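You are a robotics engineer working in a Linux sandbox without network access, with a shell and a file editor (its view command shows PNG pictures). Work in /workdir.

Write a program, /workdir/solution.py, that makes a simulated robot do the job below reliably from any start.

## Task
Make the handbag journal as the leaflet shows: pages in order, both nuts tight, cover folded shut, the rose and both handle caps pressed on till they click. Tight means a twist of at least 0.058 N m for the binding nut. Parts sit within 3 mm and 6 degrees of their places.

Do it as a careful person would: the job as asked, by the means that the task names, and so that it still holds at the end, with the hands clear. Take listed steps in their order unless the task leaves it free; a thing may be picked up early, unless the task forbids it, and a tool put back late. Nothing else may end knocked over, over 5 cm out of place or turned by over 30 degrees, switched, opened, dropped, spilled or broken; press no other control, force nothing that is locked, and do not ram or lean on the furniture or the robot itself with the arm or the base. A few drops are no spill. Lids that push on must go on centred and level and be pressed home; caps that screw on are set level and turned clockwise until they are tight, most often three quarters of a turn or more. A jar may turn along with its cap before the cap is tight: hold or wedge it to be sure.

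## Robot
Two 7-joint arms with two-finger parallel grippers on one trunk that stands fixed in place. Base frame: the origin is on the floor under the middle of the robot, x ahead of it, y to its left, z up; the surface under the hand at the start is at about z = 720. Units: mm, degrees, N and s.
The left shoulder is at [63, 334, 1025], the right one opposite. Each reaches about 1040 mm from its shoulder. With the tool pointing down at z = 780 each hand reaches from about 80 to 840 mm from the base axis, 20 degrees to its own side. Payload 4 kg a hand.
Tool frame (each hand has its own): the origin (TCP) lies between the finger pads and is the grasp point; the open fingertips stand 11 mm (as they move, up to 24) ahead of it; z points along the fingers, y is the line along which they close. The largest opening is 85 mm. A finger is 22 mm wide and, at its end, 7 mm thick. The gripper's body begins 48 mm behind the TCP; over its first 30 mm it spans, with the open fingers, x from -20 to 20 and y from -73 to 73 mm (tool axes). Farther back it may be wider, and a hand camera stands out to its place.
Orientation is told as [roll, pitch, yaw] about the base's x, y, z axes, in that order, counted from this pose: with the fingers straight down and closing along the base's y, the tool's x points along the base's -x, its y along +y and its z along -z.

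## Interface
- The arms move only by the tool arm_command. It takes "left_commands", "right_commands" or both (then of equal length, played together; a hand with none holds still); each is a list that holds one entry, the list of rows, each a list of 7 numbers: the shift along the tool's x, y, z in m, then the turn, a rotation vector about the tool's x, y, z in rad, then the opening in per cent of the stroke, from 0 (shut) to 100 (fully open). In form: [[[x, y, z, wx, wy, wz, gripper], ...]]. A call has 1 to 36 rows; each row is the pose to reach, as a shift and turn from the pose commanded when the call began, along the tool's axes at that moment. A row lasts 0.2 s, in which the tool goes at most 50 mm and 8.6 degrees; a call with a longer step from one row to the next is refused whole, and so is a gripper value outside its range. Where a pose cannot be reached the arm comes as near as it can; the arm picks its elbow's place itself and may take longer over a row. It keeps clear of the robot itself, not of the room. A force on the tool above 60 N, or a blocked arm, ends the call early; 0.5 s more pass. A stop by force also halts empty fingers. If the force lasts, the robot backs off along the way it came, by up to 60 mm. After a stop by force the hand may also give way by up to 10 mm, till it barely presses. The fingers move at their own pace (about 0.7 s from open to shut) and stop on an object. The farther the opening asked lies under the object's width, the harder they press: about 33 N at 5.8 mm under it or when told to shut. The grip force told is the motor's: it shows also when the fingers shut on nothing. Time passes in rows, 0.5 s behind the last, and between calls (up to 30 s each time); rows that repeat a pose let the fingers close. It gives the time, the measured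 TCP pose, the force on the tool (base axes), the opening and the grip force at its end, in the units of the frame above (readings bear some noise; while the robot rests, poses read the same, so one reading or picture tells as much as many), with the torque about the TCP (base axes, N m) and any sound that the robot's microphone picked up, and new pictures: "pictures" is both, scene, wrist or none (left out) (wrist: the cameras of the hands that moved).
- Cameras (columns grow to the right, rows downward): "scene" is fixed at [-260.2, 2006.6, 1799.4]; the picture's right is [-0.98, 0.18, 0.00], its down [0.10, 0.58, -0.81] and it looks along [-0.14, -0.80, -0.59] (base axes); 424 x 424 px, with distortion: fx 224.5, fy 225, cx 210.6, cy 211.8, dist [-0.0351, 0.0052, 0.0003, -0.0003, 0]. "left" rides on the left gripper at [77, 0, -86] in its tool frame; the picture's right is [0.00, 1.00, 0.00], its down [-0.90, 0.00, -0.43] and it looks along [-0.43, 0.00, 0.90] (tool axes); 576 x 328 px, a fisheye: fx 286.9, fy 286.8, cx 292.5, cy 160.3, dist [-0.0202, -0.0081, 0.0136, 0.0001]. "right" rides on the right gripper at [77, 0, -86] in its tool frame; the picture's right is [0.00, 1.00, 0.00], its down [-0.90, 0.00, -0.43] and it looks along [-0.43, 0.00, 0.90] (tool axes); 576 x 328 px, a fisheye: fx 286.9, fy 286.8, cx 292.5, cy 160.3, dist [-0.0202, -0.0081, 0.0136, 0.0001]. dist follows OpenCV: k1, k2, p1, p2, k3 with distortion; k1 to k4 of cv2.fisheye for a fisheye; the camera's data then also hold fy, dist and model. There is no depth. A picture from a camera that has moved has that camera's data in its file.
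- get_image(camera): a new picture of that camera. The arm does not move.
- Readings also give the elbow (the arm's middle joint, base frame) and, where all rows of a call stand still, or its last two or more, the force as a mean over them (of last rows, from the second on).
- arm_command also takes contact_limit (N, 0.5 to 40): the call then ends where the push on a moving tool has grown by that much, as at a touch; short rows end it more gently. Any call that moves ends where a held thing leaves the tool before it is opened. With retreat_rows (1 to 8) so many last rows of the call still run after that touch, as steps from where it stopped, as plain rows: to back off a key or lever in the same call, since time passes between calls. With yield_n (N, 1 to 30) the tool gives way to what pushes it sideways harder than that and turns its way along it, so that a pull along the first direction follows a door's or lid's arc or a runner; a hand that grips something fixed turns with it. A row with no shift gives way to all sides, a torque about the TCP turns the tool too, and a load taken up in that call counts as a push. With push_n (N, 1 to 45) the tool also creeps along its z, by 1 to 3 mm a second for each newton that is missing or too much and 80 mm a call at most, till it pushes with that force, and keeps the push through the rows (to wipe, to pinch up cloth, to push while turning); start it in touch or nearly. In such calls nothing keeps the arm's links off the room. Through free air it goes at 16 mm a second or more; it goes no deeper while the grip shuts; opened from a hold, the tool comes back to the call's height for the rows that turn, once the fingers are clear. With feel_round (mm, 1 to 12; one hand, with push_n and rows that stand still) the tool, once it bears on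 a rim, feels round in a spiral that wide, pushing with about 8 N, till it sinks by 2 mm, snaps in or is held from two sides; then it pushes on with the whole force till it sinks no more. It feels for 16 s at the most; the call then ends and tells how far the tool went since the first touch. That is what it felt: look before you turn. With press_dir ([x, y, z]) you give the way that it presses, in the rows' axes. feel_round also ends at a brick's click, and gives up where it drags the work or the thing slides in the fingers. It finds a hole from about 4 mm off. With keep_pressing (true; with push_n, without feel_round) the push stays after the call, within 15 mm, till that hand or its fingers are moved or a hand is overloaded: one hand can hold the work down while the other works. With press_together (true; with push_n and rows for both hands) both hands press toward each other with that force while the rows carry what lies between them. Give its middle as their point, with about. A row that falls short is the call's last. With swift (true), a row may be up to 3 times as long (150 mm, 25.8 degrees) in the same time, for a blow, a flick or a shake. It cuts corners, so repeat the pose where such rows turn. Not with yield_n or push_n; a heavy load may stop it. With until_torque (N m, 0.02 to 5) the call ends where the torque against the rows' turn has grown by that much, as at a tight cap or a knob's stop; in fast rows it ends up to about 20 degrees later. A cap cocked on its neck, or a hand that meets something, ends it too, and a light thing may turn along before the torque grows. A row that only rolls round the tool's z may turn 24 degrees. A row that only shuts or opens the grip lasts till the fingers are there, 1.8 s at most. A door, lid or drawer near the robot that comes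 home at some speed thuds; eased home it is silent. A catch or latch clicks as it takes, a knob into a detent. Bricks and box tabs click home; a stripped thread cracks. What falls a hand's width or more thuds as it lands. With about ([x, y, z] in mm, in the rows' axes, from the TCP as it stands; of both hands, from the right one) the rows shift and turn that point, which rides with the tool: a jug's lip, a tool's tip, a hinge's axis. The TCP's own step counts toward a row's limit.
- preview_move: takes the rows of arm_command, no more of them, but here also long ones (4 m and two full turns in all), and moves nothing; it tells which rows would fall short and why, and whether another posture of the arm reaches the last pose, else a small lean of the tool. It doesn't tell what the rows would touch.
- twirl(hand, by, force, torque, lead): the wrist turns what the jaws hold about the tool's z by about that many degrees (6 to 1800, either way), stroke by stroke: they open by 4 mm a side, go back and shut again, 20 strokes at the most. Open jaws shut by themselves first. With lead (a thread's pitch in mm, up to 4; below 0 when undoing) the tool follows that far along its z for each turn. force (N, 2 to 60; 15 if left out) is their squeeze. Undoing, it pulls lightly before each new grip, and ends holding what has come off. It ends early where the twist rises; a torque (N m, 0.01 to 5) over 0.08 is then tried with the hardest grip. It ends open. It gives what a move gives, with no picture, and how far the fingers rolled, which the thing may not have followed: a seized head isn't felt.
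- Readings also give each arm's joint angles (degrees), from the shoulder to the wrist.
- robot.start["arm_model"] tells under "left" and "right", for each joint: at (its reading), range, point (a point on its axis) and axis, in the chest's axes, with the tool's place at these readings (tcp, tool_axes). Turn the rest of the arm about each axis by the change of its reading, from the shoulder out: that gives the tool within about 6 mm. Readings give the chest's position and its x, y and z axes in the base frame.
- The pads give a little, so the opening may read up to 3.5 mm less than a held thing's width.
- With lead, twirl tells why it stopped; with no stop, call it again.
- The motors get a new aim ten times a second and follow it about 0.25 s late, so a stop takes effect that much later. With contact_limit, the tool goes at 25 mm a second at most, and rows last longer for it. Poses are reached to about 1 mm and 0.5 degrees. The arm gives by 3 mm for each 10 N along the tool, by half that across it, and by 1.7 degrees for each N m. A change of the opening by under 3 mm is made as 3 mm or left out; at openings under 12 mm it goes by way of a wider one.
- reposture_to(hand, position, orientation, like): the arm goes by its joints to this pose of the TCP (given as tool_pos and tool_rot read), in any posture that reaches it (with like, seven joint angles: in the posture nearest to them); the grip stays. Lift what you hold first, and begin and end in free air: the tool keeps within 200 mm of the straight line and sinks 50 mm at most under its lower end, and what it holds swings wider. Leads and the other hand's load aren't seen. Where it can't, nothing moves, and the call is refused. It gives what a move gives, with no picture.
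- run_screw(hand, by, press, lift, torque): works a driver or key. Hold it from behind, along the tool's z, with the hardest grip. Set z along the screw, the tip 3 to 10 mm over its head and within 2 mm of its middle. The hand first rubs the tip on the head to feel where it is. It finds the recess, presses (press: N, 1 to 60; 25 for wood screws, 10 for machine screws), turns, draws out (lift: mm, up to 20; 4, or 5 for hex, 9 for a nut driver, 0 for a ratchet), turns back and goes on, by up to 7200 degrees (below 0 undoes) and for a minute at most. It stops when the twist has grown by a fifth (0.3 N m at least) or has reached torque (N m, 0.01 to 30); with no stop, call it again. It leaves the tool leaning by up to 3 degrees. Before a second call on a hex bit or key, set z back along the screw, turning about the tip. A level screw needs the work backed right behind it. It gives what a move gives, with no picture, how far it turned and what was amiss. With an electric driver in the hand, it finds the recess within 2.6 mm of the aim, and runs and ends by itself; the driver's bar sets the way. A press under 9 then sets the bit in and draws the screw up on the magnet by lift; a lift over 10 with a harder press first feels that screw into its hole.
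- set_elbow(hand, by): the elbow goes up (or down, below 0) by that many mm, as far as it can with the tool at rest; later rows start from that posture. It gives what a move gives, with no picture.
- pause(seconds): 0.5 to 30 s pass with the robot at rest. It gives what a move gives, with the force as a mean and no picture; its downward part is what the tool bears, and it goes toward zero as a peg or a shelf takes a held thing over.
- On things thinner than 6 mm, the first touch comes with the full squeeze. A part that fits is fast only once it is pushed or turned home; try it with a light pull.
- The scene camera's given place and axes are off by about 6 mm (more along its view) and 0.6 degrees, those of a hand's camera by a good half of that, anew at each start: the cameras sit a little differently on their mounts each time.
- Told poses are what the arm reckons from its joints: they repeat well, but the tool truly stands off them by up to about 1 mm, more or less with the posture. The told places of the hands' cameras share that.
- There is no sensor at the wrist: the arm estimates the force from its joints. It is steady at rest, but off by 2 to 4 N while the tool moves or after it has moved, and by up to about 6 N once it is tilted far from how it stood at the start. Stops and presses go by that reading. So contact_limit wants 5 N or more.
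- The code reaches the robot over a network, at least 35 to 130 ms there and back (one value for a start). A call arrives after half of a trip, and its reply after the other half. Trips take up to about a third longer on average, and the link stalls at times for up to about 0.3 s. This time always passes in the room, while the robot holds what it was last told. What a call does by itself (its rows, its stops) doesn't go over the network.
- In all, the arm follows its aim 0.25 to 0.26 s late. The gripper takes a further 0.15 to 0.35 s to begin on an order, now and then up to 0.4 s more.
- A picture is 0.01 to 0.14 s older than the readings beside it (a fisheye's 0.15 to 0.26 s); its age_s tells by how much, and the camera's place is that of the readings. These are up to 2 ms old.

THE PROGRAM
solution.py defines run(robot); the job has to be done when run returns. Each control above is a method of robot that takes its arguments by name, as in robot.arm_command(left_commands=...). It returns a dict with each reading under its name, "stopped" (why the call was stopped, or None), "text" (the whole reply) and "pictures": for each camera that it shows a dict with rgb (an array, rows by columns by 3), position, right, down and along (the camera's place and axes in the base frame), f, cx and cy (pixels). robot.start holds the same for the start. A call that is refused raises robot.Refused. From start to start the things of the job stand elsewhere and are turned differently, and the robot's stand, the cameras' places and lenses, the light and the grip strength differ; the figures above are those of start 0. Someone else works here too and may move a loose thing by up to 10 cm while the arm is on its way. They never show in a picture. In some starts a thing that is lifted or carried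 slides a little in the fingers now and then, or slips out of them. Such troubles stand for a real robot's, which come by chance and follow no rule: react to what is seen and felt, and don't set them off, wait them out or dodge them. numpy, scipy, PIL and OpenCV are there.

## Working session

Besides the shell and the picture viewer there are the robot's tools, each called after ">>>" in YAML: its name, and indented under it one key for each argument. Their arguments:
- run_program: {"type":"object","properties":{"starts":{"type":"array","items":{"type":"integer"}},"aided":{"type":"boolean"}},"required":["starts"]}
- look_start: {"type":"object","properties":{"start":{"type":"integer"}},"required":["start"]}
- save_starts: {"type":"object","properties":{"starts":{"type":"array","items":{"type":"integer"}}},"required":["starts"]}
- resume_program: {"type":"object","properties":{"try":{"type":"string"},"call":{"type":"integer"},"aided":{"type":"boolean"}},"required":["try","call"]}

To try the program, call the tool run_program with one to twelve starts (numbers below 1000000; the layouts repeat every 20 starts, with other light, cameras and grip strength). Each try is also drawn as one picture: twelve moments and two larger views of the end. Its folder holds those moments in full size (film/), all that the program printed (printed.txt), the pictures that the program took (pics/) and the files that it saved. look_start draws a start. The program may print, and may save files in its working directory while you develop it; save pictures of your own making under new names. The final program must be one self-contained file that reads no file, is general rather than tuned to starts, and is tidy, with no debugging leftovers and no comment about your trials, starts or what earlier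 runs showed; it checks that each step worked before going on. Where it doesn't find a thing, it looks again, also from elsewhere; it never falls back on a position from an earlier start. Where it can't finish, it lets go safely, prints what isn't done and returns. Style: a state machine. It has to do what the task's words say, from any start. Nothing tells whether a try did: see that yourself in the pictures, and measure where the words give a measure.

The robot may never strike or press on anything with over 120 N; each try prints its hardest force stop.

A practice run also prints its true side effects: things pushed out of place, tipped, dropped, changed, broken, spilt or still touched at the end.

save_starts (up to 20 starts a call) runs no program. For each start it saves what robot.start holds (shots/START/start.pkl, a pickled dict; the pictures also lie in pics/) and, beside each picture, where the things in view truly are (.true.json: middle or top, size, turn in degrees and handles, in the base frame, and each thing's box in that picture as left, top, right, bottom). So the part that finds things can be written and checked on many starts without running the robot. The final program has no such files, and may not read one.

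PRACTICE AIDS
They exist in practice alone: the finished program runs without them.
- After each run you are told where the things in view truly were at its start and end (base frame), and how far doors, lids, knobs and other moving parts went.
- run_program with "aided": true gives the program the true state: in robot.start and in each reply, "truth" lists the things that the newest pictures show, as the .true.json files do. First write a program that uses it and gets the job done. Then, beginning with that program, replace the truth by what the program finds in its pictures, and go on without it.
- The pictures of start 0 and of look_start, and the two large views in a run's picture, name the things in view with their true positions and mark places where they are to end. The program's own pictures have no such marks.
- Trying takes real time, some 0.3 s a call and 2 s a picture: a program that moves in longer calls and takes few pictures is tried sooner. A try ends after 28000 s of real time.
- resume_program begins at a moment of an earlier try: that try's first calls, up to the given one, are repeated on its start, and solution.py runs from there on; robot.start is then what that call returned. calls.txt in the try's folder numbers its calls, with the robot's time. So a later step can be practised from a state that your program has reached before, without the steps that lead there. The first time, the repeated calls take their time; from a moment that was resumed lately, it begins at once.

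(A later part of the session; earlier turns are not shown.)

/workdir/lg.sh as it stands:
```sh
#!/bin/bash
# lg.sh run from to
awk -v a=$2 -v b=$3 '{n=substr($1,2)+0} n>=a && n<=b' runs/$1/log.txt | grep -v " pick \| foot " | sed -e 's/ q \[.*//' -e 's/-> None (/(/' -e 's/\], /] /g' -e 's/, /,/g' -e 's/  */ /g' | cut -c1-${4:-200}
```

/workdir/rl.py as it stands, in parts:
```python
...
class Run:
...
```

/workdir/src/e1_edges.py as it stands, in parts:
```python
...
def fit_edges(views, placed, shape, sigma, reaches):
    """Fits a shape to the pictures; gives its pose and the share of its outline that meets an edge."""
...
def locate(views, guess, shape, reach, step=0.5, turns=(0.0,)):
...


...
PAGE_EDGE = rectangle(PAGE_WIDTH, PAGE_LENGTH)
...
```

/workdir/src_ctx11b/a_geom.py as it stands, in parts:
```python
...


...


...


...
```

View /workdir/view/a.png

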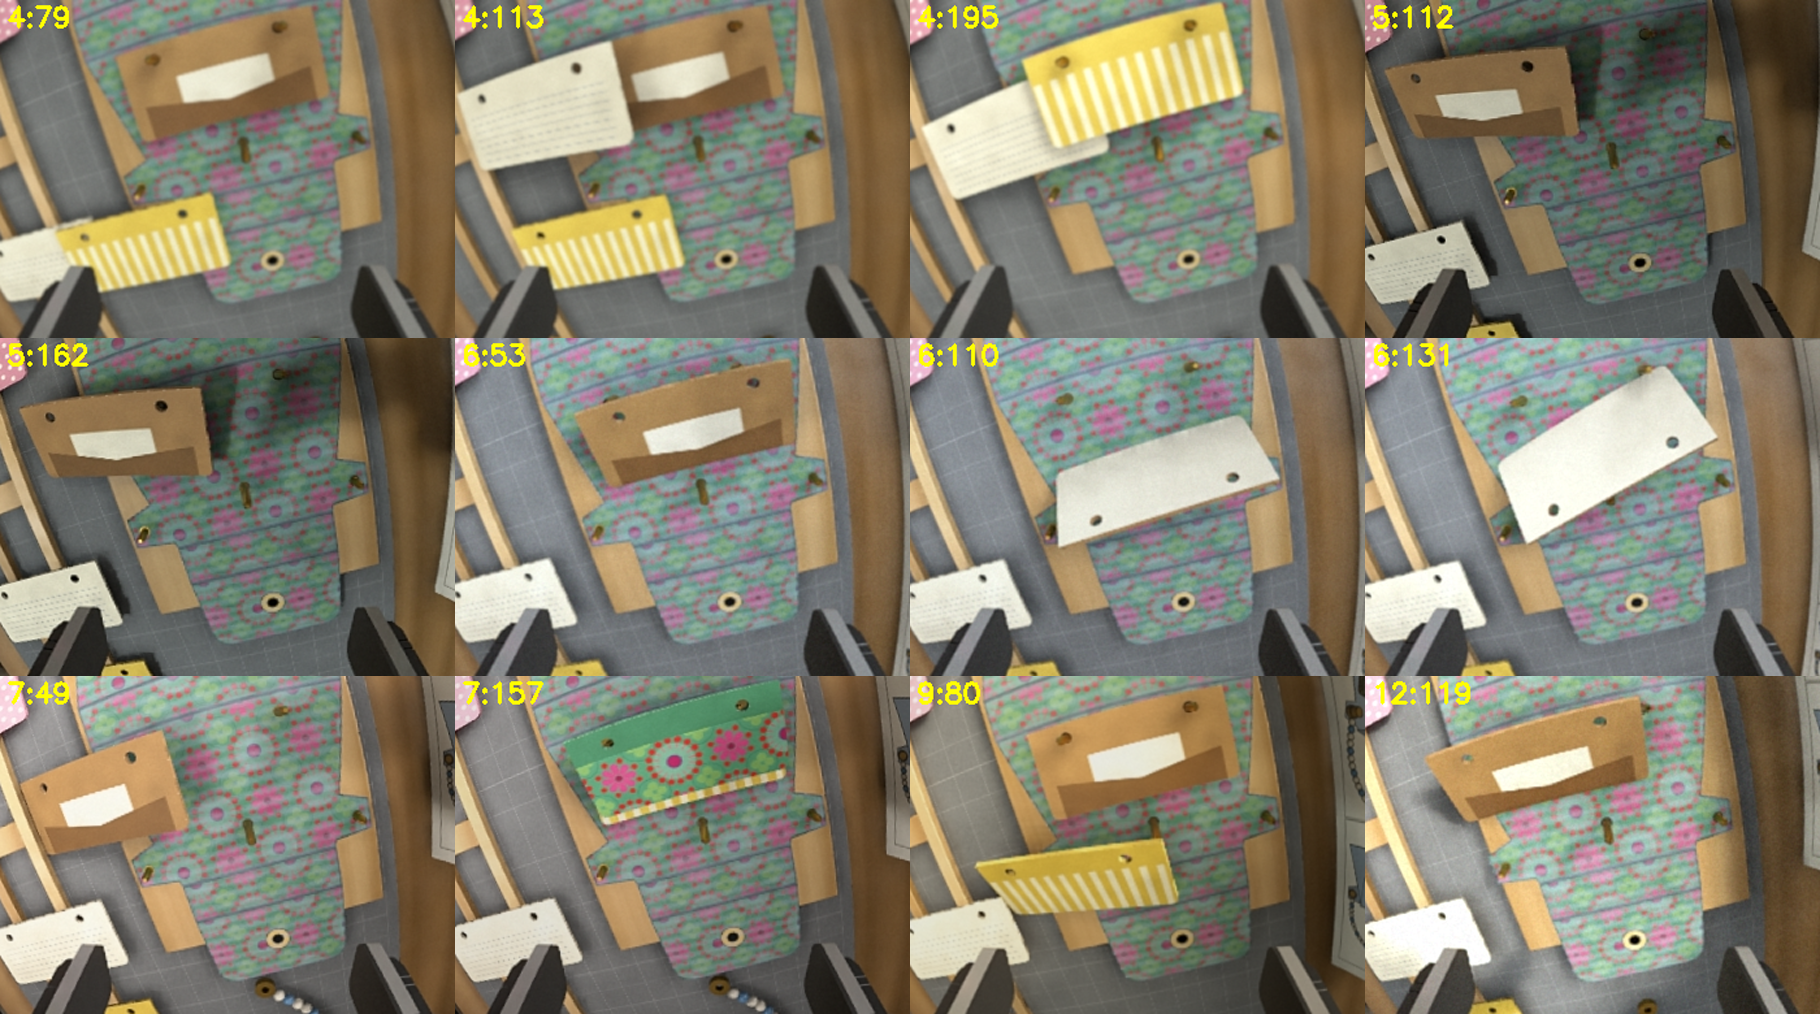

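```bash
cd /workdir; cat > t_prop.py <<'E'
from rl import *
def cases():
    out=[]
    for d in sorted(glob.glob('runs/03[89]*')):
        L=open(d+'/log.txt').read().split('\n'); R=Run(d[5:]); last=None; cover=None
        for i,l in enumerate(L):
            m=re.search(r'fit_cover .* -> \(\[(.*?)\], (.*?),',l)
            if m: cover=flat(eval(m[1]),float(m[2]))
            if 'propped [' in l and 'TRUTH' in L[i-1]:
                n=int(l.split()[0][1:]); T=eval(L[i-1].split('TRUTH')[1]); seat=apply(cover,(21,0,15))
                T=[t for t in T if norm((t[1]-seat)[:2])<95 and (t[3]>3 or norm((t[1]-seat)[:2])>4)]
                if T: out.append((d[-2:].strip('t'),n,R(n),seat,T))
    return out
if __name__=='__main__':
  for s,n,v,seat,T in cases():
    if (int(s),n) not in ((5,112),(6,53),(7,49),(7,157),(9,80),(12,119),(12,62),(9,124),(13,125),(6,110)): continue
    t=T[-1]; best=[]
    for d in range(0,360,30):
      for dz in (0,3):
        g=pose(vec(*t[1])+UP*dz,turn(toward(d)*(t[3] if t[3]<90 else 180-t[3]))@turn(UP*(t[2]+180)))
        best.append(locate([v],g,lambda e:PAGE_OUTLINE,4,1,(-3,0,3)))
    g,sc=max(best,key=lambda b:b[1])
    g,met=fit_edges([v],g,lambda e:PAGE_OUTLINE,(30,30,8,10,10,30),(1.5,1.0))
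    ends = locate([v], g, lambda eye: PAGE_EDGE[abs(PAGE_EDGE[:, 1, 0]) > 0.5], 1.0, 1.0)[1]
    holes=locate([v], g, lambda eye: PAGE_RINGS, 1.5)[1]
    g2,met2=fit_edges([v],g,lambda e:PAGE_EDGE,(30,30,8,10,10,30),(3,2,1.5,1.0))
    print(s,n,t[1:],P(g),np.round([sc,met,ends,holes],2),'| edge only',P(g2),round(met2,2),round(locate([v], g2, lambda eye: PAGE_RINGS, 1.5)[1],2))
E
python t_prop.py; ./lg.sh 038_start4 79 104 220 | grep -v "touch\|fit_cover"
```

```text
[79 166s] TRUTH [('board page',[554.0,80.0,737.0] -91,0),('board page',[470.0,-14.0,738.0] -91,1)]
[79 166s] fit_edges ['V79'] -> [([554.0,79.8,738.6] -90.8,0.3),0.99]
[79 166s] locate ['V79'] ([554.0,79.8,738.6] -90.8,0.3) -> [([554.0,79.8,738.6] -90.8,0.3),0.53]
[79 166s] locate ['V79'] ([554.0,79.8,738.6] -90.8,0.3) -> [([555.0,81.3,738.6] -90.8,0.3),0.02]
[79 166s] locate ['V79'] ([554.0,79.8,738.6] 89.2,0.3) -> [([553.5,79.3,738.6] 89.2,0.3),0.46]
[79 166s] fit_edges ['V79'] -> [([554.0,79.8,738.6] 89.2,0.3),0.99]
[79 166s] locate ['V79'] ([554.0,79.8,738.6] 89.2,0.3) -> [([554.0,79.8,738.6] 89.2,0.3),0.53]
[79 166s] locate ['V79'] ([554.0,79.8,738.6] 89.2,0.3) -> [([553.5,79.3,738.6] 89.2,0.3),0.46]
[79 166s] locate ['V79'] ([554.0,79.8,738.6] -90.8,0.3) -> [([555.0,81.3,738.6] -90.8,0.3),0.02]
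[79 166s] fit_edges ['V79'] -> [([554.0,79.8,738.6] -90.8,0.4),0.99]
[79 166s] locate ['V79'] ([554.0,79.8,738.6] -90.8,0.4) -> [([554.0,79.8,738.6] -90.8,0.4),0.53]
[79 166s] locate ['V79'] ([554.0,79.8,738.6] -90.8,0.4) -> [([555.0,81.3,738.6] -90.8,0.4),0.02]
[79 166s] locate ['V79'] ([554.0,79.8,738.6] 89.2,0.4) -> [([553.5,79.3,738.6] 89.2,0.4),0.47]
[79 166s] fit_edges ['V79'] -> [([554.0,79.8,738.6] 89.2,0.3),0.99]
[79 166s] locate ['V79'] ([554.0,79.8,738.6] 89.2,0.3) -> [([554.0,79.8,738.6] 89.2,0.3),0.53]
[79 166s] locate ['V79'] ([554.0,79.8,738.6] 89.2,0.3) -> [([553.5,79.3,738.6] 89.2,0.3),0.46]
[79 166s] locate ['V79'] ([554.0,79.8,738.6] -90.8,0.3) -> [([555.0,81.3,738.6] -90.8,0.3),0.02]
[79 166s] fit_edges ['V79'] -> [([554.0,79.8,738.6] 89.2,0.3),0.98]
[79 166s] locate ['V79'] ([554.0,79.8,738.6] 89.2,0.3) -> [([554.0,79.8,738.6] 89.2,0.3),0.53]
[79 166s] locate ['V79'] ([554.0,79.8,738.6] 89.2,0.3) -> [([553.5,79.3,738.6] 89.2,0.3),0.46]
[79 166s] locate ['V79'] ([554.0,79.8,738.6] -90.8,0.3) -> [([555.0,81.3,738.6] -90.8,0.3),0.02]
[79 166s] fit_edges ['V79'] -> [([562.3,80.3,761.3] -96.4,24.3),0.8]
[79 166s] locate ['V79'] ([562.3,80.3,761.3] -96.4,24.3) -> [([563.3,81.3,761.3] -96.4,24.3),0.63]
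[79 166s] locate ['V79'] ([562.3,80.3,761.3] -96.4,24.3) -> [([563.3,81.8,761.3] -96.4,24.3),0.05]
[79 166s] locate ['V79'] ([562.3,80.3,761.3] 83.6,24.3) -> [([563.8,81.3,761.3] 83.6,24.3),0.06]
[79 166s] fit_edges ['V79'] -> [([547.3,80.3,760.0] -86.5,23.5),0.87]
[79 166s] locate ['V79'] ([547.3,80.3,760.0] -86.5,23.5) -> [([546.3,81.3,760.0] -86.5,23.5),0.57]
[79 166s] locate ['V79'] ([547.3,80.3,760.0] -86.5,23.5) -> [([545.8,79.8,760.0] -86.5,23.5),0.06]
[79 166s] locate ['V79'] ([547.3,80.3,760.0] 93.5,23.5) -> [([548.8,79.8,760.0] 93.5,23.5),0.05]
[79 166s] fit_edges ['V79'] -> [([552.9,79.7,741.7] -90.4,6.9),0.91]
[79 166s] locate ['V79'] ([552.9,79.7,741.7] -90.4,6.9) -> [([553.9,80.7,741.7] -90.4,6.9),0.4]
[79 166s] locate ['V79'] ([552.9,79.7,741.7] -90.4,6.9) -> [([551.4,79.7,741.7] -90.4,6.9),0.04]
[79 166s] locate ['V79'] ([552.9,79.7,741.7] 89.6,6.9) -> [([552.9,79.7,741.7] 89.6,6.9),0.39]
[79 166s] fit_edges ['V79'] -> [([556.1,82.5,753.1] 89.2,26.6),0.8]
[79 166s] locate ['V79'] ([556.1,82.5,753.1] 89.2,26.6) -> [([556.1,83.5,753.1] 89.2,26.6),0.16]
[79 166s] locate ['V79'] ([556.1,82.5,753.1] 89.2,26.6) -> [([554.6,81.5,753.1] 89.2,26.6),0.33]
[79 166s] locate ['V79'] ([556.1,82.5,753.1] -90.8,26.6) -> [([557.6,83.0,753.1] -90.8,26.6),0.03]
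[79 166s] fit_edges ['V79'] -> [([561.0,79.4,755.8] -92.8,17.3),0.74]
[79 166s] locate ['V79'] ([561.0,79.4,755.8] -92.8,17.3) -> [([561.0,79.4,755.8] -92.8,17.3),0.3]
[79 166s] locate ['V79'] ([561.0,79.4,755.8] -92.8,17.3) -> [([559.5,77.9,755.8] -92.8,17.3),0.05]
[79 166s] locate ['V79'] ([561.0,79.4,755.8] 87.2,17.3) -> [([559.5,80.4,755.8] 87.2,17.3),0.06]
[79 166s] fit_edges ['V79'] -> [([535.1,80.4,741.1] 88.1,4.7),0.75]
[79 166s] locate ['V79'] ([535.1,80.4,741.1] 88.1,4.7) -> [([535.1,79.4,741.1] 88.1,4.7),0.37]
[79 166s] locate ['V79'] ([535.1,80.4,741.1] 88.1,4.7) -> [([536.6,80.4,741.1] 88.1,4.7),0.02]
[79 166s] locate ['V79'] ([535.1,80.4,741.1] -91.9,4.7) -> [([536.6,81.9,741.1] -91.9,4.7),0.05]
[79 166s] fit_edges ['V79'] -> [([536.1,80.4,743.6] 87.7,7.5),0.75]
[79 166s] locate ['V79'] ([536.1,80.4,743.6] 87.7,7.5) -> [([536.1,79.4,743.6] 87.7,7.5),0.39]
[79 166s] locate ['V79'] ([536.1,80.4,743.6] 87.7,7.5) -> [([537.6,81.9,743.6] 87.7,7.5),0.02]
[79 166s] locate ['V79'] ([536.1,80.4,743.6] -92.3,7.5) -> [([537.6,81.9,743.6] -92.3,7.5),0.04]
[79 166s] fit_edges ['V79'] -> [([554.1,79.3,748.5] 89.3,9.3),0.72]
[79 166s] locate ['V79'] ([554.1,79.3,748.5] 89.3,9.3) -> [([553.1,78.3,748.5] 89.3,9.3),0.35]
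[79 166s] locate ['V79'] ([554.1,79.3,748.5] 89.3,9.3) -> [([555.6,79.8,748.5] 89.3,9.3),0.32]
[79 166s] locate ['V79'] ([554.1,79.3,748.5] -90.7,9.3) -> [([552.6,77.8,748.5] -90.7,9.3),0.04]
[79 166s] fit_edges ['V79'] -> [([558.5,79.0,754.0] 89.1,5.0),0.85]
[79 166s] locate ['V79'] ([558.5,79.0,754.0] 89.1,5.0) -> [([558.5,78.0,754.0] 89.1,5.0),0.38]
[79 166s] locate ['V79'] ([558.5,79.0,754.0] 89.1,5.0) -> [([557.0,79.5,754.0] 89.1,5.0),0.16]
[79 166s] locate ['V79'] ([558.5,79.0,754.0] -90.9,5.0) -> [([560.0,77.5,754.0] -90.9,5.0),0.1]
[79 166s] fit_edges ['V79'] -> [([557.0,79.1,751.3] -90.9,3.2),0.84]
[79 166s] locate ['V79'] ([557.0,79.1,751.3] -90.9,3.2) -> [([557.0,78.1,751.3] -90.9,3.2),0.34]
[79 166s] locate ['V79'] ([557.0,79.1,751.3] -90.9,3.2) -> [([556.5,77.6,751.3] -90.9,3.2),0.07]
[79 166s] locate ['V79'] ([557.0,79.1,751.3] 89.1,3.2) -> [([555.5,79.6,751.3] 89.1,3.2),0.24]
[79 166s] fit_edges ['V79'] -> [([576.2,79.5,739.0] -90.8,0.8),0.81]
[79 166s] locate ['V79'] ([576.2,79.5,739.0] -90.8,0.8) -> [([576.2,78.5,739.0] -90.8,0.8),0.34]
[79 166s] locate ['V79'] ([576.2,79.5,739.0] -90.8,0.8) -> [([577.7,80.0,739.0] -90.8,0.8),0.1]
[79 166s] locate ['V79'] ([576.2,79.5,739.0] 89.2,0.8) -> [([577.7,78.5,739.0] 89.2,0.8),0.06]
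[79 166s] fit_edges ['V79'] -> [([501.8,71.6,739.5] -176.9,11.7),0.76]
[79 166s] locate ['V79'] ([501.8,71.6,739.5] -176.9,11.7) -> [([501.8,70.6,739.5] -176.9,11.7),0.45]
[79 166s] locate ['V79'] ([501.8,71.6,739.5] -176.9,11.7) -> [([501.3,73.1,739.5] -176.9,11.7),0.07]
[79 166s] locate ['V79'] ([501.8,71.6,739.5] 3.1,11.7) -> [([500.8,70.1,739.5] 3.1,11.7),0.06]
[79 166s] fit_edges ['V79'] -> [([500.5,15.4,736.8] -2.5,4.4),0.69]
[79 166s] locate ['V79'] ([500.5,15.4,736.8] -2.5,4.4) -> [([499.5,15.4,736.8] -2.5,4.4),0.34]
[79 166s] locate ['V79'] ([500.5,15.4,736.8] -2.5,4.4) -> [([500.5,14.9,736.8] -2.5,4.4),0.09]
[79 166s] locate ['V79'] ([500.5,15.4,736.8] 177.5,4.4) -> [([499.0,13.9,736.8] 177.5,4.4),0.03]
[79 166s] fit_edges ['V79'] -> [([500.5,15.4,736.7] -2.4,4.4),0.71]
[79 166s] locate ['V79'] ([500.5,15.4,736.7] -2.4,4.4) -> [([499.5,15.4,736.7] -2.4,4.4),0.34]
[79 166s] locate ['V79'] ([500.5,15.4,736.7] -2.4,4.4) -> [([500.5,14.9,736.7] -2.4,4.4),0.1]
[79 166s] locate ['V79'] ([500.5,15.4,736.7] 177.6,4.4) -> [([499.0,13.9,736.7] 177.6,4.4),0.04]
[79 166s] fit_edges ['V79'] -> [([505.5,72.0,744.0] 0.1,2.7),0.74]
[79 166s] locate ['V79'] ([505.5,72.0,744.0] 0.1,2.7) -> [([506.5,71.0,744.0] 0.1,2.7),0.42]
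[79 166s] locate ['V79'] ([505.5,72.0,744.0] 0.1,2.7) -> [([506.0,73.5,744.0] 0.1,2.7),0.03]
[79 166s] locate ['V79'] ([505.5,72.0,744.0] -179.9,2.7) -> [([504.0,71.0,744.0] -179.9,2.7),0.1]
[79 166s] fit_edges ['V79'] -> [([534.8,133.7,743.2] -90.6,1.1),0.96]
[79 166s] locate ['V79'] ([534.8,133.7,743.2] -90.6,1.1) -> [([534.8,132.7,743.2] -90.6,1.1),0.39]
[79 166s] locate ['V79'] ([534.8,133.7,743.2] -90.6,1.1) -> [([533.8,132.2,743.2] -90.6,1.1),0.15]
[79 166s] locate ['V79'] ([534.8,133.7,743.2] 89.4,1.1) -> [([533.3,132.2,743.2] 89.4,1.1),0.1]
[79 166s] fit_edges ['V79'] -> [([576.8,79.5,738.1] 89.1,1.2),0.82]
[79 166s] locate ['V79'] ([576.8,79.5,738.1] 89.1,1.2) -> [([576.8,78.5,738.1] 89.1,1.2),0.36]
[79 166s] locate ['V79'] ([576.8,79.5,738.1] 89.1,1.2) -> [([577.8,78.5,738.1] 89.1,1.2),0.07]
[79 166s] locate ['V79'] ([576.8,79.5,738.1] -90.9,1.2) -> [([578.3,79.5,738.1] -90.9,1.2),0.1]
[79 166s] fit_edges ['V79'] -> [([530.9,40.1,741.3] -90.2,5.4),0.59]
[79 166s] locate ['V79'] ([530.9,40.1,741.3] -90.2,5.4) -> [([530.9,40.1,741.3] -90.2,5.4),0.35]
[79 166s] locate ['V79'] ([530.9,40.1,741.3] -90.2,5.4) -> [([532.4,38.6,741.3] -90.2,5.4),0.16]
[79 166s] locate ['V79'] ([530.9,40.1,741.3] 89.8,5.4) -> [([529.9,40.1,741.3] 89.8,5.4),0.13]
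[79 166s] fit_edges ['V79'] -> [([530.9,40.4,741.6] 89.8,5.7),0.58]
[79 166s] locate ['V79'] ([530.9,40.4,741.6] 89.8,5.7) -> [([530.9,40.4,741.6] 89.8,5.7),0.34]
[79 166s] locate ['V79'] ([530.9,40.4,741.6] 89.8,5.7) -> [([529.4,39.9,741.6] 89.8,5.7),0.13]
[79 166s] locate ['V79'] ([530.9,40.4,741.6] -90.2,5.7) -> [([532.4,38.9,741.6] -90.2,5.7),0.15]
[79 166s] fit_edges ['V79'] -> [([506.3,79.5,757.8] -174.0,20.9),0.7]
[79 166s] locate ['V79'] ([506.3,79.5,757.8] -174.0,20.9) -> [([506.3,79.5,757.8] -174.0,20.9),0.43]
[79 166s] locate ['V79'] ([506.3,79.5,757.8] -174.0,20.9) -> [([504.8,78.0,757.8] -174.0,20.9),0.09]
[79 166s] locate ['V79'] ([506.3,79.5,757.8] 6.0,20.9) -> [([505.8,78.0,757.8] 6.0,20.9),0.04]
[79 166s] fit_edges ['V79'] -> [([502.9,20.0,746.0] -6.3,9.1),0.5]
[79 166s] locate ['V79'] ([502.9,20.0,746.0] -6.3,9.1) -> [([503.9,19.0,746.0] -6.3,9.1),0.29]
[79 166s] locate ['V79'] ([502.9,20.0,746.0] -6.3,9.1) -> [([503.9,19.5,746.0] -6.3,9.1),0.03]
[79 166s] locate ['V79'] ([502.9,20.0,746.0] 173.7,9.1) -> [([504.4,18.5,746.0] 173.7,9.1),0.03]
[79 166s] fit_edges ['V79'] -> [([541.7,132.2,749.4] -98.3,32.2),0.89]
[79 166s] locate ['V79'] ([541.7,132.2,749.4] -98.3,32.2) -> [([541.7,133.2,749.4] -98.3,32.2),0.34]
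[79 166s] locate ['V79'] ([541.7,132.2,749.4] -98.3,32.2) -> [([543.2,131.7,749.4] -98.3,32.2),0.1]
[79 166s] locate ['V79'] ([541.7,132.2,749.4] 81.7,32.2) -> [([540.2,130.7,749.4] 81.7,32.2),0.1]
[79 166s] fit_edges ['V79'] -> [([499.0,15.8,733.4] -179.9,9.0),0.68]
[79 166s] locate ['V79'] ([499.0,15.8,733.4] -179.9,9.0) -> [([499.0,15.8,733.4] -179.9,9.0),0.35]
[79 166s] locate ['V79'] ([499.0,15.8,733.4] -179.9,9.0) -> [([500.5,17.3,733.4] -179.9,9.0),0.04]
[79 166s] locate ['V79'] ([499.0,15.8,733.4] 0.1,9.0) -> [([499.5,14.3,733.4] 0.1,9.0),0.08]
[79 166s] fit_edges ['V79'] -> [([540.5,133.0,756.4] -90.5,0.5),0.93]
[79 166s] locate ['V79'] ([540.5,133.0,756.4] -90.5,0.5) -> [([540.5,134.0,756.4] -90.5,0.5),0.37]
[79 166s] locate ['V79'] ([540.5,133.0,756.4] -90.5,0.5) -> [([539.5,131.5,756.4] -90.5,0.5),0.11]
[79 166s] locate ['V79'] ([540.5,133.0,756.4] 89.5,0.5) -> [([539.0,131.5,756.4] 89.5,0.5),0.1]
[79 166s] fit_edges ['V79'] -> [([538.9,133.1,754.9] -90.7,2.3),0.89]
[79 166s] locate ['V79'] ([538.9,133.1,754.9] -90.7,2.3) -> [([538.9,134.1,754.9] -90.7,2.3),0.37]
[79 166s] locate ['V79'] ([538.9,133.1,754.9] -90.7,2.3) -> [([537.4,131.6,754.9] -90.7,2.3),0.14]
[79 166s] locate ['V79'] ([538.9,133.1,754.9] 89.3,2.3) -> [([537.4,131.6,754.9] 89.3,2.3),0.1]
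[79 166s] fit_edges ['V79'] -> [([534.7,41.0,737.9] 87.6,10.7),0.53]
[79 166s] locate ['V79'] ([534.7,41.0,737.9] 87.6,10.7) -> [([534.7,41.0,737.9] 87.6,10.7),0.34]
[79 166s] locate ['V79'] ([534.7,41.0,737.9] 87.6,10.7) -> [([536.2,39.5,737.9] 87.6,10.7),0.11]
[79 166s] locate ['V79'] ([534.7,41.0,737.9] -92.4,10.7) -> [([533.2,42.5,737.9] -92.4,10.7),0.09]
[79 166s] fit_edges ['V79'] -> [([505.2,71.9,744.2] 179.9,3.2),0.74]
[79 166s] locate ['V79'] ([505.2,71.9,744.2] 179.9,3.2) -> [([504.2,71.9,744.2] 179.9,3.2),0.42]
[79 166s] locate ['V79'] ([505.2,71.9,744.2] 179.9,3.2) -> [([503.7,70.9,744.2] 179.9,3.2),0.1]
[79 166s] locate ['V79'] ([505.2,71.9,744.2] -0.1,3.2) -> [([503.7,70.4,744.2] -0.1,3.2),0.01]
[79 166s] fit_edges ['V79'] -> [([501.6,71.3,739.5] -177.6,11.6),0.74]
[79 166s] locate ['V79'] ([501.6,71.3,739.5] -177.6,11.6) -> [([502.6,71.3,739.5] -177.6,11.6),0.45]
[79 166s] locate ['V79'] ([501.6,71.3,739.5] -177.6,11.6) -> [([500.1,69.8,739.5] -177.6,11.6),0.08]
[79 166s] locate ['V79'] ([501.6,71.3,739.5] 2.4,11.6) -> [([501.1,69.8,739.5] 2.4,11.6),0.06]
[79 166s] fit_edges ['V79'] -> [([501.9,64.8,733.0] -2.2,5.8),0.73]
[79 166s] locate ['V79'] ([501.9,64.8,733.0] -2.2,5.8) -> [([501.9,64.8,733.0] -2.2,5.8),0.48]
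[79 166s] locate ['V79'] ([501.9,64.8,733.0] -2.2,5.8) -> [([500.4,65.3,733.0] -2.2,5.8),0.1]
[79 166s] locate ['V79'] ([501.9,64.8,733.0] 177.8,5.8) -> [([501.4,66.3,733.0] 177.8,5.8),0.08]
[79 166s] fit_edges ['V79'] -> [([505.9,70.3,740.5] -1.4,30.1),0.58]
[79 166s] locate ['V79'] ([505.9,70.3,740.5] -1.4,30.1) -> [([505.9,69.3,740.5] -1.4,30.1),0.24]
[79 166s] locate ['V79'] ([505.9,70.3,740.5] -1.4,30.1) -> [([507.4,71.8,740.5] -1.4,30.1),0.06]
[79 166s] locate ['V79'] ([505.9,70.3,740.5] 178.6,30.1) -> [([504.4,71.8,740.5] 178.6,30.1),0.07]
[79 166s] fit_edges ['V79'] -> [([540.1,133.2,753.2] 89.6,2.6),0.91]
[79 166s] locate ['V79'] ([540.1,133.2,753.2] 89.6,2.6) -> [([540.1,132.2,753.2] 89.6,2.6),0.37]
[79 166s] locate ['V79'] ([540.1,133.2,753.2] 89.6,2.6) -> [([538.6,131.7,753.2] 89.6,2.6),0.1]
[79 166s] locate ['V79'] ([540.1,133.2,753.2] -90.4,2.6) -> [([538.6,132.7,753.2] -90.4,2.6),0.09]
[79 166s] fit_edges ['V79'] -> [([530.7,134.3,739.2] 88.5,7.2),0.89]
[79 166s] locate ['V79'] ([530.7,134.3,739.2] 88.5,7.2) -> [([530.7,135.3,739.2] 88.5,7.2),0.39]
[79 166s] locate ['V79'] ([530.7,134.3,739.2] 88.5,7.2) -> [([529.2,132.8,739.2] 88.5,7.2),0.1]
[79 166s] locate ['V79'] ([530.7,134.3,739.2] -91.5,7.2) -> [([532.2,132.8,739.2] -91.5,7.2),0.09]
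[79 166s] fit_edges ['V79'] -> [([537.2,44.4,753.8] 89.0,2.3),0.55]
[79 166s] locate ['V79'] ([537.2,44.4,753.8] 89.0,2.3) -> [([537.2,43.4,753.8] 89.0,2.3),0.28]
[79 166s] locate ['V79'] ([537.2,44.4,753.8] 89.0,2.3) -> [([538.7,42.9,753.8] 89.0,2.3),0.04]
[79 166s] locate ['V79'] ([537.2,44.4,753.8] -91.0,2.3) -> [([538.7,42.9,753.8] -91.0,2.3),0.11]
[79 166s] fit_edges ['V79'] -> [([537.8,135.8,741.7] 94.2,16.7),0.82]
[79 166s] locate ['V79'] ([537.8,135.8,741.7] 94.2,16.7) -> [([537.8,134.8,741.7] 94.2,16.7),0.39]
[79 166s] locate ['V79'] ([537.8,135.8,741.7] 94.2,16.7) -> [([536.3,134.3,741.7] 94.2,16.7),0.1]
[79 166s] locate ['V79'] ([537.8,135.8,741.7] -85.8,16.7) -> [([538.3,134.3,741.7] -85.8,16.7),0.11]
[79 166s] fit_edges ['V79'] -> [([542.3,133.2,755.4] 89.5,7.1),0.89]
[79 166s] locate ['V79'] ([542.3,133.2,755.4] 89.5,7.1) -> [([542.3,132.2,755.4] 89.5,7.1),0.37]
[79 166s] locate ['V79'] ([542.3,133.2,755.4] 89.5,7.1) -> [([540.8,131.7,755.4] 89.5,7.1),0.1]
[79 166s] locate ['V79'] ([542.3,133.2,755.4] -90.5,7.1) -> [([543.8,131.7,755.4] -90.5,7.1),0.13]
[79 166s] fit_edges ['V79'] -> [([528.7,133.9,742.1] -90.9,12.5),0.89]
[79 166s] locate ['V79'] ([528.7,133.9,742.1] -90.9,12.5) -> [([528.7,133.9,742.1] -90.9,12.5),0.4]
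[79 166s] locate ['V79'] ([528.7,133.9,742.1] -90.9,12.5) -> [([530.2,132.4,742.1] -90.9,12.5),0.07]
[79 166s] locate ['V79'] ([528.7,133.9,742.1] 89.1,12.5) -> [([527.2,132.4,742.1] 89.1,12.5),0.1]
[79 166s] fit_edges ['V79'] -> [([535.9,133.7,742.3] 89.7,3.0),0.93]
[79 166s] locate ['V79'] ([535.9,133.7,742.3] 89.7,3.0) -> [([535.9,133.7,742.3] 89.7,3.0),0.39]
< truncated lines 168-328 >
...([503.0,11.7,743.3] -7.7,14.6),0.71]
[80 174s] locate ['V80'] ([503.0,11.7,743.3] -7.7,14.6) -> [([503.0,10.7,743.3] -7.7,14.6),-0.07]
[80 174s] locate ['V80'] ([503.0,11.7,743.3] -7.7,14.6) -> [([503.0,12.2,743.3] -7.7,14.6),0.03]
[80 174s] locate ['V80'] ([503.0,11.7,743.3] 172.3,14.6) -> [([502.5,10.7,743.3] 172.3,14.6),0.05]
[80 174s] fit_edges ['V80'] -> [([542.5,132.1,748.4] -86.8,16.9),0.7]
[80 174s] locate ['V80'] ([542.5,132.1,748.4] -86.8,16.9) -> [([542.5,132.1,748.4] -86.8,16.9),0.44]
[80 174s] locate ['V80'] ([542.5,132.1,748.4] -86.8,16.9) -> [([544.0,130.6,748.4] -86.8,16.9),0.14]
[80 174s] locate ['V80'] ([542.5,132.1,748.4] 93.2,16.9) -> [([544.0,130.6,748.4] 93.2,16.9),0.04]
[80 174s] fit_edges ['V80'] -> [([539.8,78.6,752.1] -90.7,2.1),0.73]
[80 174s] locate ['V80'] ([539.8,78.6,752.1] -90.7,2.1) -> [([539.8,78.6,752.1] -90.7,2.1),0.38]
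[80 174s] locate ['V80'] ([539.8,78.6,752.1] -90.7,2.1) -> [([541.3,77.1,752.1] -90.7,2.1),0.13]
[80 174s] locate ['V80'] ([539.8,78.6,752.1] 89.3,2.1) -> [([541.3,80.1,752.1] 89.3,2.1),0.06]
[80 174s] fit_edges ['V80'] -> [([559.3,79.5,746.7] 91.9,12.9),0.81]
[80 174s] locate ['V80'] ([559.3,79.5,746.7] 91.9,12.9) -> [([560.3,80.5,746.7] 91.9,12.9),0.32]
[80 174s] locate ['V80'] ([559.3,79.5,746.7] 91.9,12.9) -> [([557.8,80.0,746.7] 91.9,12.9),0.24]
[80 174s] locate ['V80'] ([559.3,79.5,746.7] -88.1,12.9) -> [([560.8,78.5,746.7] -88.1,12.9),0.05]
[80 174s] fit_edges ['V80'] -> [([558.2,78.4,750.6] -90.8,0.6),0.89]
[80 174s] locate ['V80'] ([558.2,78.4,750.6] -90.8,0.6) -> [([558.2,79.4,750.6] -90.8,0.6),0.34]
[80 174s] locate ['V80'] ([558.2,78.4,750.6] -90.8,0.6) -> [([559.2,76.9,750.6] -90.8,0.6),0.04]
[80 174s] locate ['V80'] ([558.2,78.4,750.6] 89.2,0.6) -> [([557.2,78.9,750.6] 89.2,0.6),0.25]
[80 174s] fit_edges ['V80'] -> [([558.1,78.4,750.6] -90.8,0.4),0.93]
[80 174s] locate ['V80'] ([558.1,78.4,750.6] -90.8,0.4) -> [([558.1,79.4,750.6] -90.8,0.4),0.34]
[80 174s] locate ['V80'] ([558.1,78.4,750.6] -90.8,0.4) -> [([559.6,76.9,750.6] -90.8,0.4),0.03]
[80 174s] locate ['V80'] ([558.1,78.4,750.6] 89.2,0.4) -> [([557.1,78.4,750.6] 89.2,0.4),0.23]
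[80 174s] fit_edges ['V80'] -> [([549.6,128.8,762.0] 98.8,30.3),0.75]
[80 174s] locate ['V80'] ([549.6,128.8,762.0] 98.8,30.3) -> [([549.6,129.8,762.0] 98.8,30.3),0.43]
[80 174s] locate ['V80'] ([549.6,128.8,762.0] 98.8,30.3) -> [([549.6,130.3,762.0] 98.8,30.3),0.13]
[80 174s] locate ['V80'] ([549.6,128.8,762.0] -81.2,30.3) -> [([549.1,129.3,762.0] -81.2,30.3),0.1]
[80 174s] fit_edges ['V80'] -> [([529.4,79.9,742.7] -91.9,10.4),0.67]
[80 174s] locate ['V80'] ([529.4,79.9,742.7] -91.9,10.4) -> [([528.4,80.9,742.7] -91.9,10.4),0.36]
[80 174s] locate ['V80'] ([529.4,79.9,742.7] -91.9,10.4) -> [([527.9,79.4,742.7] -91.9,10.4),0.1]
[80 174s] locate ['V80'] ([529.4,79.9,742.7] 88.1,10.4) -> [([528.4,78.4,742.7] 88.1,10.4),0.1]
[80 174s] fit_edges ['V80'] -> [([541.6,132.2,746.9] 92.9,15.5),0.82]
[80 174s] locate ['V80'] ([541.6,132.2,746.9] 92.9,15.5) -> [([541.6,133.2,746.9] 92.9,15.5),0.43]
[80 174s] locate ['V80'] ([541.6,132.2,746.9] 92.9,15.5) -> [([541.6,133.2,746.9] 92.9,15.5),0.03]
[80 174s] locate ['V80'] ([541.6,132.2,746.9] -87.1,15.5) -> [([543.1,130.7,746.9] -87.1,15.5),0.12]
[80 174s] fit_edges ['V80'] -> [([509.7,74.7,755.2] 179.5,6.4),0.76]
[80 174s] locate ['V80'] ([509.7,74.7,755.2] 179.5,6.4) -> [([508.7,74.7,755.2] 179.5,6.4),0.58]
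[80 174s] locate ['V80'] ([509.7,74.7,755.2] 179.5,6.4) -> [([508.2,73.2,755.2] 179.5,6.4),0.05]
[80 174s] locate ['V80'] ([509.7,74.7,755.2] -0.5,6.4) -> [([511.2,73.7,755.2] -0.5,6.4),0.06]
[80 174s] fit_edges ['V80'] -> [([502.0,16.7,742.1] -180.0,10.5),0.66]
[80 174s] locate ['V80'] ([502.0,16.7,742.1] -180.0,10.5) -> [([501.0,16.7,742.1] -180.0,10.5),0.24]
[80 174s] locate ['V80'] ([502.0,16.7,742.1] -180.0,10.5) -> [([501.0,18.2,742.1] -180.0,10.5),0.08]
[80 174s] locate ['V80'] ([502.0,16.7,742.1] 0.0,10.5) -> [([501.0,18.2,742.1] 0.0,10.5),0.03]
[80 174s] fit_edges ['V80'] -> [([534.5,40.7,745.0] -92.0,1.0),0.62]
[80 174s] locate ['V80'] ([534.5,40.7,745.0] -92.0,1.0) -> [([534.5,40.7,745.0] -92.0,1.0),0.36]
[80 174s] locate ['V80'] ([534.5,40.7,745.0] -92.0,1.0) -> [([533.5,40.7,745.0] -92.0,1.0),0.18]
[80 174s] locate ['V80'] ([534.5,40.7,745.0] 88.0,1.0) -> [([533.0,39.7,745.0] 88.0,1.0),0.05]
[80 174s] fit_edges ['V80'] -> [([533.2,40.6,744.8] 89.1,3.8),0.62]
[80 174s] locate ['V80'] ([533.2,40.6,744.8] 89.1,3.8) -> [([533.2,40.6,744.8] 89.1,3.8),0.31]
[80 174s] locate ['V80'] ([533.2,40.6,744.8] 89.1,3.8) -> [([531.7,39.6,744.8] 89.1,3.8),0.1]
[80 174s] locate ['V80'] ([533.2,40.6,744.8] -90.9,3.8) -> [([534.2,39.1,744.8] -90.9,3.8),0.15]
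[80 174s] fit_edges ['V80'] -> [([502.8,68.4,737.6] -0.9,1.5),0.73]
[80 174s] locate ['V80'] ([502.8,68.4,737.6] -0.9,1.5) -> [([503.8,68.4,737.6] -0.9,1.5),0.48]
[80 174s] locate ['V80'] ([502.8,68.4,737.6] -0.9,1.5) -> [([501.3,69.9,737.6] -0.9,1.5),0.08]
[80 174s] locate ['V80'] ([502.8,68.4,737.6] 179.1,1.5) -> [([502.8,67.4,737.6] 179.1,1.5),0.1]
[80 174s] fit_edges ['V80'] -> [([506.0,71.3,744.9] -0.2,2.6),0.72]
[80 174s] locate ['V80'] ([506.0,71.3,744.9] -0.2,2.6) -> [([507.0,71.3,744.9] -0.2,2.6),0.43]
[80 174s] locate ['V80'] ([506.0,71.3,744.9] -0.2,2.6) -> [([504.5,69.8,744.9] -0.2,2.6),0.04]
[80 174s] locate ['V80'] ([506.0,71.3,744.9] 179.8,2.6) -> [([504.5,71.3,744.9] 179.8,2.6),0.1]
[80 174s] fit_edges ['V80'] -> [([504.1,67.7,738.9] -2.2,3.5),0.75]
[80 174s] locate ['V80'] ([504.1,67.7,738.9] -2.2,3.5) -> [([504.1,67.7,738.9] -2.2,3.5),0.49]
[80 174s] locate ['V80'] ([504.1,67.7,738.9] -2.2,3.5) -> [([505.1,68.7,738.9] -2.2,3.5),0.09]
[80 174s] locate ['V80'] ([504.1,67.7,738.9] 177.8,3.5) -> [([503.1,67.2,738.9] 177.8,3.5),0.12]
[80 174s] fit_edges ['V80'] -> [([532.4,42.0,747.4] 89.9,7.9),0.61]
[80 174s] locate ['V80'] ([532.4,42.0,747.4] 89.9,7.9) -> [([532.4,41.0,747.4] 89.9,7.9),0.35]
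[80 174s] locate ['V80'] ([532.4,42.0,747.4] 89.9,7.9) -> [([531.4,40.5,747.4] 89.9,7.9),0.12]
[80 174s] locate ['V80'] ([532.4,42.0,747.4] -90.1,7.9) -> [([533.9,40.5,747.4] -90.1,7.9),0.15]
[80 174s] fit_edges ['V80'] -> [([577.8,79.2,739.5] -90.7,2.6),0.84]
[80 174s] locate ['V80'] ([577.8,79.2,739.5] -90.7,2.6) -> [([578.8,80.2,739.5] -90.7,2.6),0.04]
[80 174s] locate ['V80'] ([577.8,79.2,739.5] -90.7,2.6) -> [([578.3,79.7,739.5] -90.7,2.6),0.1]
[80 174s] locate ['V80'] ([577.8,79.2,739.5] 89.3,2.6) -> [([579.3,79.2,739.5] 89.3,2.6),0.07]
[80 174s] fit_edges ['V80'] -> [([503.9,67.8,738.7] 177.9,2.8),0.75]
[80 174s] locate ['V80'] ([503.9,67.8,738.7] 177.9,2.8) -> [([503.9,67.8,738.7] 177.9,2.8),0.49]
[80 174s] locate ['V80'] ([503.9,67.8,738.7] 177.9,2.8) -> [([502.9,66.8,738.7] 177.9,2.8),0.12]
[80 174s] locate ['V80'] ([503.9,67.8,738.7] -2.1,2.8) -> [([504.9,68.8,738.7] -2.1,2.8),0.08]
[80 174s] fit_edges ['V80'] -> [([539.4,44.1,755.3] 88.1,1.0),0.6]
[80 174s] locate ['V80'] ([539.4,44.1,755.3] 88.1,1.0) -> [([539.4,43.1,755.3] 88.1,1.0),0.29]
[80 174s] locate ['V80'] ([539.4,44.1,755.3] 88.1,1.0) -> [([540.9,42.6,755.3] 88.1,1.0),0.07]
[80 174s] locate ['V80'] ([539.4,44.1,755.3] -91.9,1.0) -> [([540.9,42.6,755.3] -91.9,1.0),0.11]
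[80 174s] fit_edges ['V80'] -> [([503.9,20.1,746.8] -5.9,9.7),0.47]
[80 174s] locate ['V80'] ([503.9,20.1,746.8] -5.9,9.7) -> [([504.9,19.1,746.8] -5.9,9.7),0.32]
[80 174s] locate ['V80'] ([503.9,20.1,746.8] -5.9,9.7) -> [([503.9,18.6,746.8] -5.9,9.7),0.04]
[80 174s] locate ['V80'] ([503.9,20.1,746.8] 174.1,9.7) -> [([505.4,21.6,746.8] 174.1,9.7),0.04]
[80 174s] fit_edges ['V80'] -> [([526.2,133.5,743.0] -91.5,16.3),0.71]
[80 174s] locate ['V80'] ([526.2,133.5,743.0] -91.5,16.3) -> [([526.2,133.5,743.0] -91.5,16.3),0.39]
[80 174s] locate ['V80'] ([526.2,133.5,743.0] -91.5,16.3) -> [([526.7,132.5,743.0] -91.5,16.3),0.04]
[80 174s] locate ['V80'] ([526.2,133.5,743.0] 88.5,16.3) -> [([525.2,134.0,743.0] 88.5,16.3),0.05]
[80 174s] fit_edges ['V80'] -> [([542.9,132.0,756.8] 89.4,2.7),0.78]
[80 174s] locate ['V80'] ([542.9,132.0,756.8] 89.4,2.7) -> [([542.9,131.0,756.8] 89.4,2.7),0.44]
[80 174s] locate ['V80'] ([542.9,132.0,756.8] 89.4,2.7) -> [([542.4,132.5,756.8] 89.4,2.7),0.05]
[80 174s] locate ['V80'] ([542.9,132.0,756.8] -90.6,2.7) -> [([543.4,131.0,756.8] -90.6,2.7),0.1]
[80 174s] fit_edges ['V80'] -> [([535.9,134.7,732.3] -91.6,17.1),0.68]
[80 174s] locate ['V80'] ([535.9,134.7,732.3] -91.6,17.1) -> [([534.9,135.7,732.3] -91.6,17.1),0.36]
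[80 174s] locate ['V80'] ([535.9,134.7,732.3] -91.6,17.1) -> [([535.9,136.2,732.3] -91.6,17.1),0.11]
[80 174s] locate ['V80'] ([535.9,134.7,732.3] 88.4,17.1) -> [([534.4,133.2,732.3] 88.4,17.1),0.05]
[80 174s] fit_edges ['V80'] -> [([501.1,15.8,738.3] 177.4,4.3),0.65]
[80 174s] locate ['V80'] ([501.1,15.8,738.3] 177.4,4.3) -> [([500.1,14.8,738.3] 177.4,4.3),0.34]
[80 174s] locate ['V80'] ([501.1,15.8,738.3] 177.4,4.3) -> [([499.6,14.3,738.3] 177.4,4.3),0.04]
[80 174s] locate ['V80'] ([501.1,15.8,738.3] -2.6,4.3) -> [([500.6,16.3,738.3] -2.6,4.3),0.08]
[80 174s] fit_edges ['V80'] -> [([541.6,131.9,757.9] -91.0,1.5),0.84]
[80 174s] locate ['V80'] ([541.6,131.9,757.9] -91.0,1.5) -> [([541.6,132.9,757.9] -91.0,1.5),0.44]
[80 174s] locate ['V80'] ([541.6,131.9,757.9] -91.0,1.5) -> [([540.6,130.4,757.9] -91.0,1.5),0.08]
[80 174s] locate ['V80'] ([541.6,131.9,757.9] 89.0,1.5) -> [([542.1,131.9,757.9] 89.0,1.5),0.04]
[80 174s] fit_edges ['V80'] -> [([540.8,132.5,749.9] -89.5,6.2),0.84]
[80 174s] locate ['V80'] ([540.8,132.5,749.9] -89.5,6.2) -> [([540.8,133.5,749.9] -89.5,6.2),0.44]
[80 174s] locate ['V80'] ([540.8,132.5,749.9] -89.5,6.2) -> [([539.3,132.0,749.9] -89.5,6.2),0.07]
[80 174s] locate ['V80'] ([540.8,132.5,749.9] 90.5,6.2) -> [([539.3,131.0,749.9] 90.5,6.2),0.07]
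[80 174s] fit_edges ['V80'] -> [([500.1,95.1,738.7] -178.5,15.1),0.67]
[80 174s] locate ['V80'] ([500.1,95.1,738.7] -178.5,15.1) -> [([500.1,95.1,738.7] -178.5,15.1),0.22]
[80 174s] locate ['V80'] ([500.1,95.1,738.7] -178.5,15.1) -> [([498.6,95.1,738.7] -178.5,15.1),0.08]
[80 174s] locate ['V80'] ([500.1,95.1,738.7] 1.5,15.1) -> [([501.6,94.6,738.7] 1.5,15.1),0.08]
[80 174s] fit_edges ['V80'] -> [([558.7,78.4,751.3] 89.2,1.3),0.92]
[80 174s] locate ['V80'] ([558.7,78.4,751.3] 89.2,1.3) -> [([558.7,79.4,751.3] 89.2,1.3),0.34]
[80 174s] locate ['V80'] ([558.7,78.4,751.3] 89.2,1.3) -> [([557.2,78.9,751.3] 89.2,1.3),0.24]
[80 174s] locate ['V80'] ([558.7,78.4,751.3] -90.8,1.3) -> [([559.2,76.9,751.3] -90.8,1.3),0.05]
[80 174s] fit_edges ['V80'] -> [([506.9,106.6,739.8] 0.2,34.6),0.62]
[80 174s] locate ['V80'] ([506.9,106.6,739.8] 0.2,34.6) -> [([506.9,106.6,739.8] 0.2,34.6),0.15]
[80 174s] locate ['V80'] ([506.9,106.6,739.8] 0.2,34.6) -> [([508.4,108.1,739.8] 0.2,34.6),0.14]
[80 174s] locate ['V80'] ([506.9,106.6,739.8] -179.8,34.6) -> [([505.4,107.1,739.8] -179.8,34.6),0.08]
[80 174s] fit_edges ['V80'] -> [([548.4,89.4,755.9] -75.2,4.2),0.51]
[80 174s] locate ['V80'] ([548.4,89.4,755.9] -75.2,4.2) -> [([547.4,89.4,755.9] -75.2,4.2),0.35]
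[80 174s] locate ['V80'] ([548.4,89.4,755.9] -75.2,4.2) -> [([547.9,90.9,755.9] -75.2,4.2),0.05]
[80 174s] locate ['V80'] ([548.4,89.4,755.9] 104.8,4.2) -> [([549.9,90.9,755.9] 104.8,4.2),0.06]
[80 174s] fit_edges ['V80'] -> [([500.5,132.4,739.4] 177.0,16.3),0.64]
[80 174s] locate ['V80'] ([500.5,132.4,739.4] 177.0,16.3) -> [([499.5,132.4,739.4] 177.0,16.3),0.11]
[80 174s] locate ['V80'] ([500.5,132.4,739.4] 177.0,16.3) -> [([500.0,132.9,739.4] 177.0,16.3),0.08]
[80 174s] locate ['V80'] ([500.5,132.4,739.4] -3.0,16.3) -> [([499.0,133.9,739.4] -3.0,16.3),0.05]
[80 174s] fit_edges ['V80'] -> [([502.5,98.8,739.0] 177.4,8.0),0.76]
[80 174s] locate ['V80'] ([502.5,98.8,739.0] 177.4,8.0) -> [([503.5,98.8,739.0] 177.4,8.0),0.21]
[80 174s] locate ['V80'] ([502.5,98.8,739.0] 177.4,8.0) -> [([501.0,97.3,739.0] 177.4,8.0),0.06]
[80 174s] locate ['V80'] ([502.5,98.8,739.0] -2.6,8.0) -> [([501.0,97.8,739.0] -2.6,8.0),0.01]
[80 174s] fit_edges ['V80'] -> [([533.7,131.9,758.0] -91.4,15.3),0.76]
[80 174s] locate ['V80'] ([533.7,131.9,758.0] -91.4,15.3) -> [([533.7,131.9,758.0] -91.4,15.3),0.44]
[80 174s] locate ['V80'] ([533.7,131.9,758.0] -91.4,15.3) -> [([532.2,131.4,758.0] -91.4,15.3),0.09]
[80 174s] locate ['V80'] ([533.7,131.9,758.0] 88.6,15.3) -> [([532.7,133.4,758.0] 88.6,15.3),0.05]
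[80 174s] fit_edges ['V80'] -> [([538.3,43.3,753.9] -91.3,2.7),0.57]
[80 174s] locate ['V80'] ([538.3,43.3,753.9] -91.3,2.7) -> [([538.3,42.3,753.9] -91.3,2.7),0.28]
[80 174s] locate ['V80'] ([538.3,43.3,753.9] -91.3,2.7) -> [([539.8,41.8,753.9] -91.3,2.7),0.08]
[80 174s] locate ['V80'] ([538.3,43.3,753.9] 88.7,2.7) -> [([539.8,41.8,753.9] 88.7,2.7),0.05]
[80 174s] fit_edges ['V80'] -> [([535.1,43.8,757.1] -92.1,10.5),0.48]
[80 174s] locate ['V80'] ([535.1,43.8,757.1] -92.1,10.5) -> [([535.1,42.8,757.1] -92.1,10.5),0.36]
[80 174s] locate ['V80'] ([535.1,43.8,757.1] -92.1,10.5) -> [([534.6,44.8,757.1] -92.1,10.5),0.18]
[80 174s] locate ['V80'] ([535.1,43.8,757.1] 87.9,10.5) -> [([533.6,42.3,757.1] 87.9,10.5),0.09]
[80 174s] fit_edges ['V80'] -> [([509.3,98.3,745.0] -2.0,34.0),0.65]
[80 174s] locate ['V80'] ([509.3,98.3,745.0] -2.0,34.0) -> [([508.3,98.3,745.0] -2.0,34.0),0.18]
[80 174s] locate ['V80'] ([509.3,98.3,745.0] -2.0,34.0) -> [([510.8,98.8,745.0] -2.0,34.0),0.1]
[80 174s] locate ['V80'] ([509.3,98.3,745.0] 178.0,34.0) -> [([507.8,99.8,745.0] 178.0,34.0),0.03]
[80 174s] fit_edges ['V80'] -> [([528.3,41.6,747.0] -92.0,13.8),0.49]
[80 174s] locate ['V80'] ([528.3,41.6,747.0] -92.0,13.8) -> [([528.3,40.6,747.0] -92.0,13.8),0.38]
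[80 174s] locate ['V80'] ([528.3,41.6,747.0] -92.0,13.8) -> [([529.3,40.6,747.0] -92.0,13.8),0.12]
[80 174s] locate ['V80'] ([528.3,41.6,747.0] 88.0,13.8) -> [([528.3,40.6,747.0] 88.0,13.8),0.1]
[80 174s] fit_edges ['V80'] -> [([534.7,109.8,737.5] -90.4,26.2),0.82]
[80 174s] locate ['V80'] ([534.7,109.8,737.5] -90.4,26.2) -> [([534.7,108.8,737.5] -90.4,26.2),0.26]
[80 174s] locate ['V80'] ([534.7,109.8,737.5] -90.4,26.2) -> [([533.2,108.3,737.5] -90.4,26.2),0.02]
[80 174s] locate ['V80'] ([534.7,109.8,737.5] 89.6,26.2) -> [([535.2,111.3,737.5] 89.6,26.2),0.15]
[80 174s] propped []
[81 180s] spot_pages V81 -> [[2.39,([392.3,173.1,738.9] 89.2,0.2),[244.5,169.46,184.51]]]
[81 180s] spot_pages V81 -> [[2.39,([392.3,173.1,738.9] 89.2,0.2),[244.5,169.46,184.51]] [2.24,([470.3,-13.9,741.0] 89.1,1.9),[254.41,226.74,100.03]]]
[81 180s] spot_pages V81 -> []
[83 187s] fit_page V83 ([470.3,-13.9,741.0] 89.1,1.9) -> ([470.2,-14.3,739.8] 88.6,1.5)
[87 193s] left grip 52.0 ([430.5,-13.0,755.7] -1.4,179.9) w 53.6 F [-0.4,0.8,-0.1]
[90 197s] likeliest ['V90'] -> ([555.0,79.9,782.0] 89.0,0.1)
[90 197s] fit_page V90 ([555.0,79.9,782.0] 89.0,0.1) -> ([555.2,79.7,782.1] 88.9,1.4)
[96 205s] likeliest ['V96'] -> ([553.4,79.5,782.4] 89.1,0.3)
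[96 205s] fit_page V96 ([553.4,79.5,782.4] 89.1,0.3) -> ([553.5,79.7,782.6] 89.3,2.7)
[102 213s] likeliest ['V102'] -> ([554.2,80.4,782.8] 88.9,0.2)
[102 213s] fit_page V102 ([554.2,80.4,782.8] 88.9,0.2) -> ([554.2,80.4,782.8] 88.8,0.1)
```

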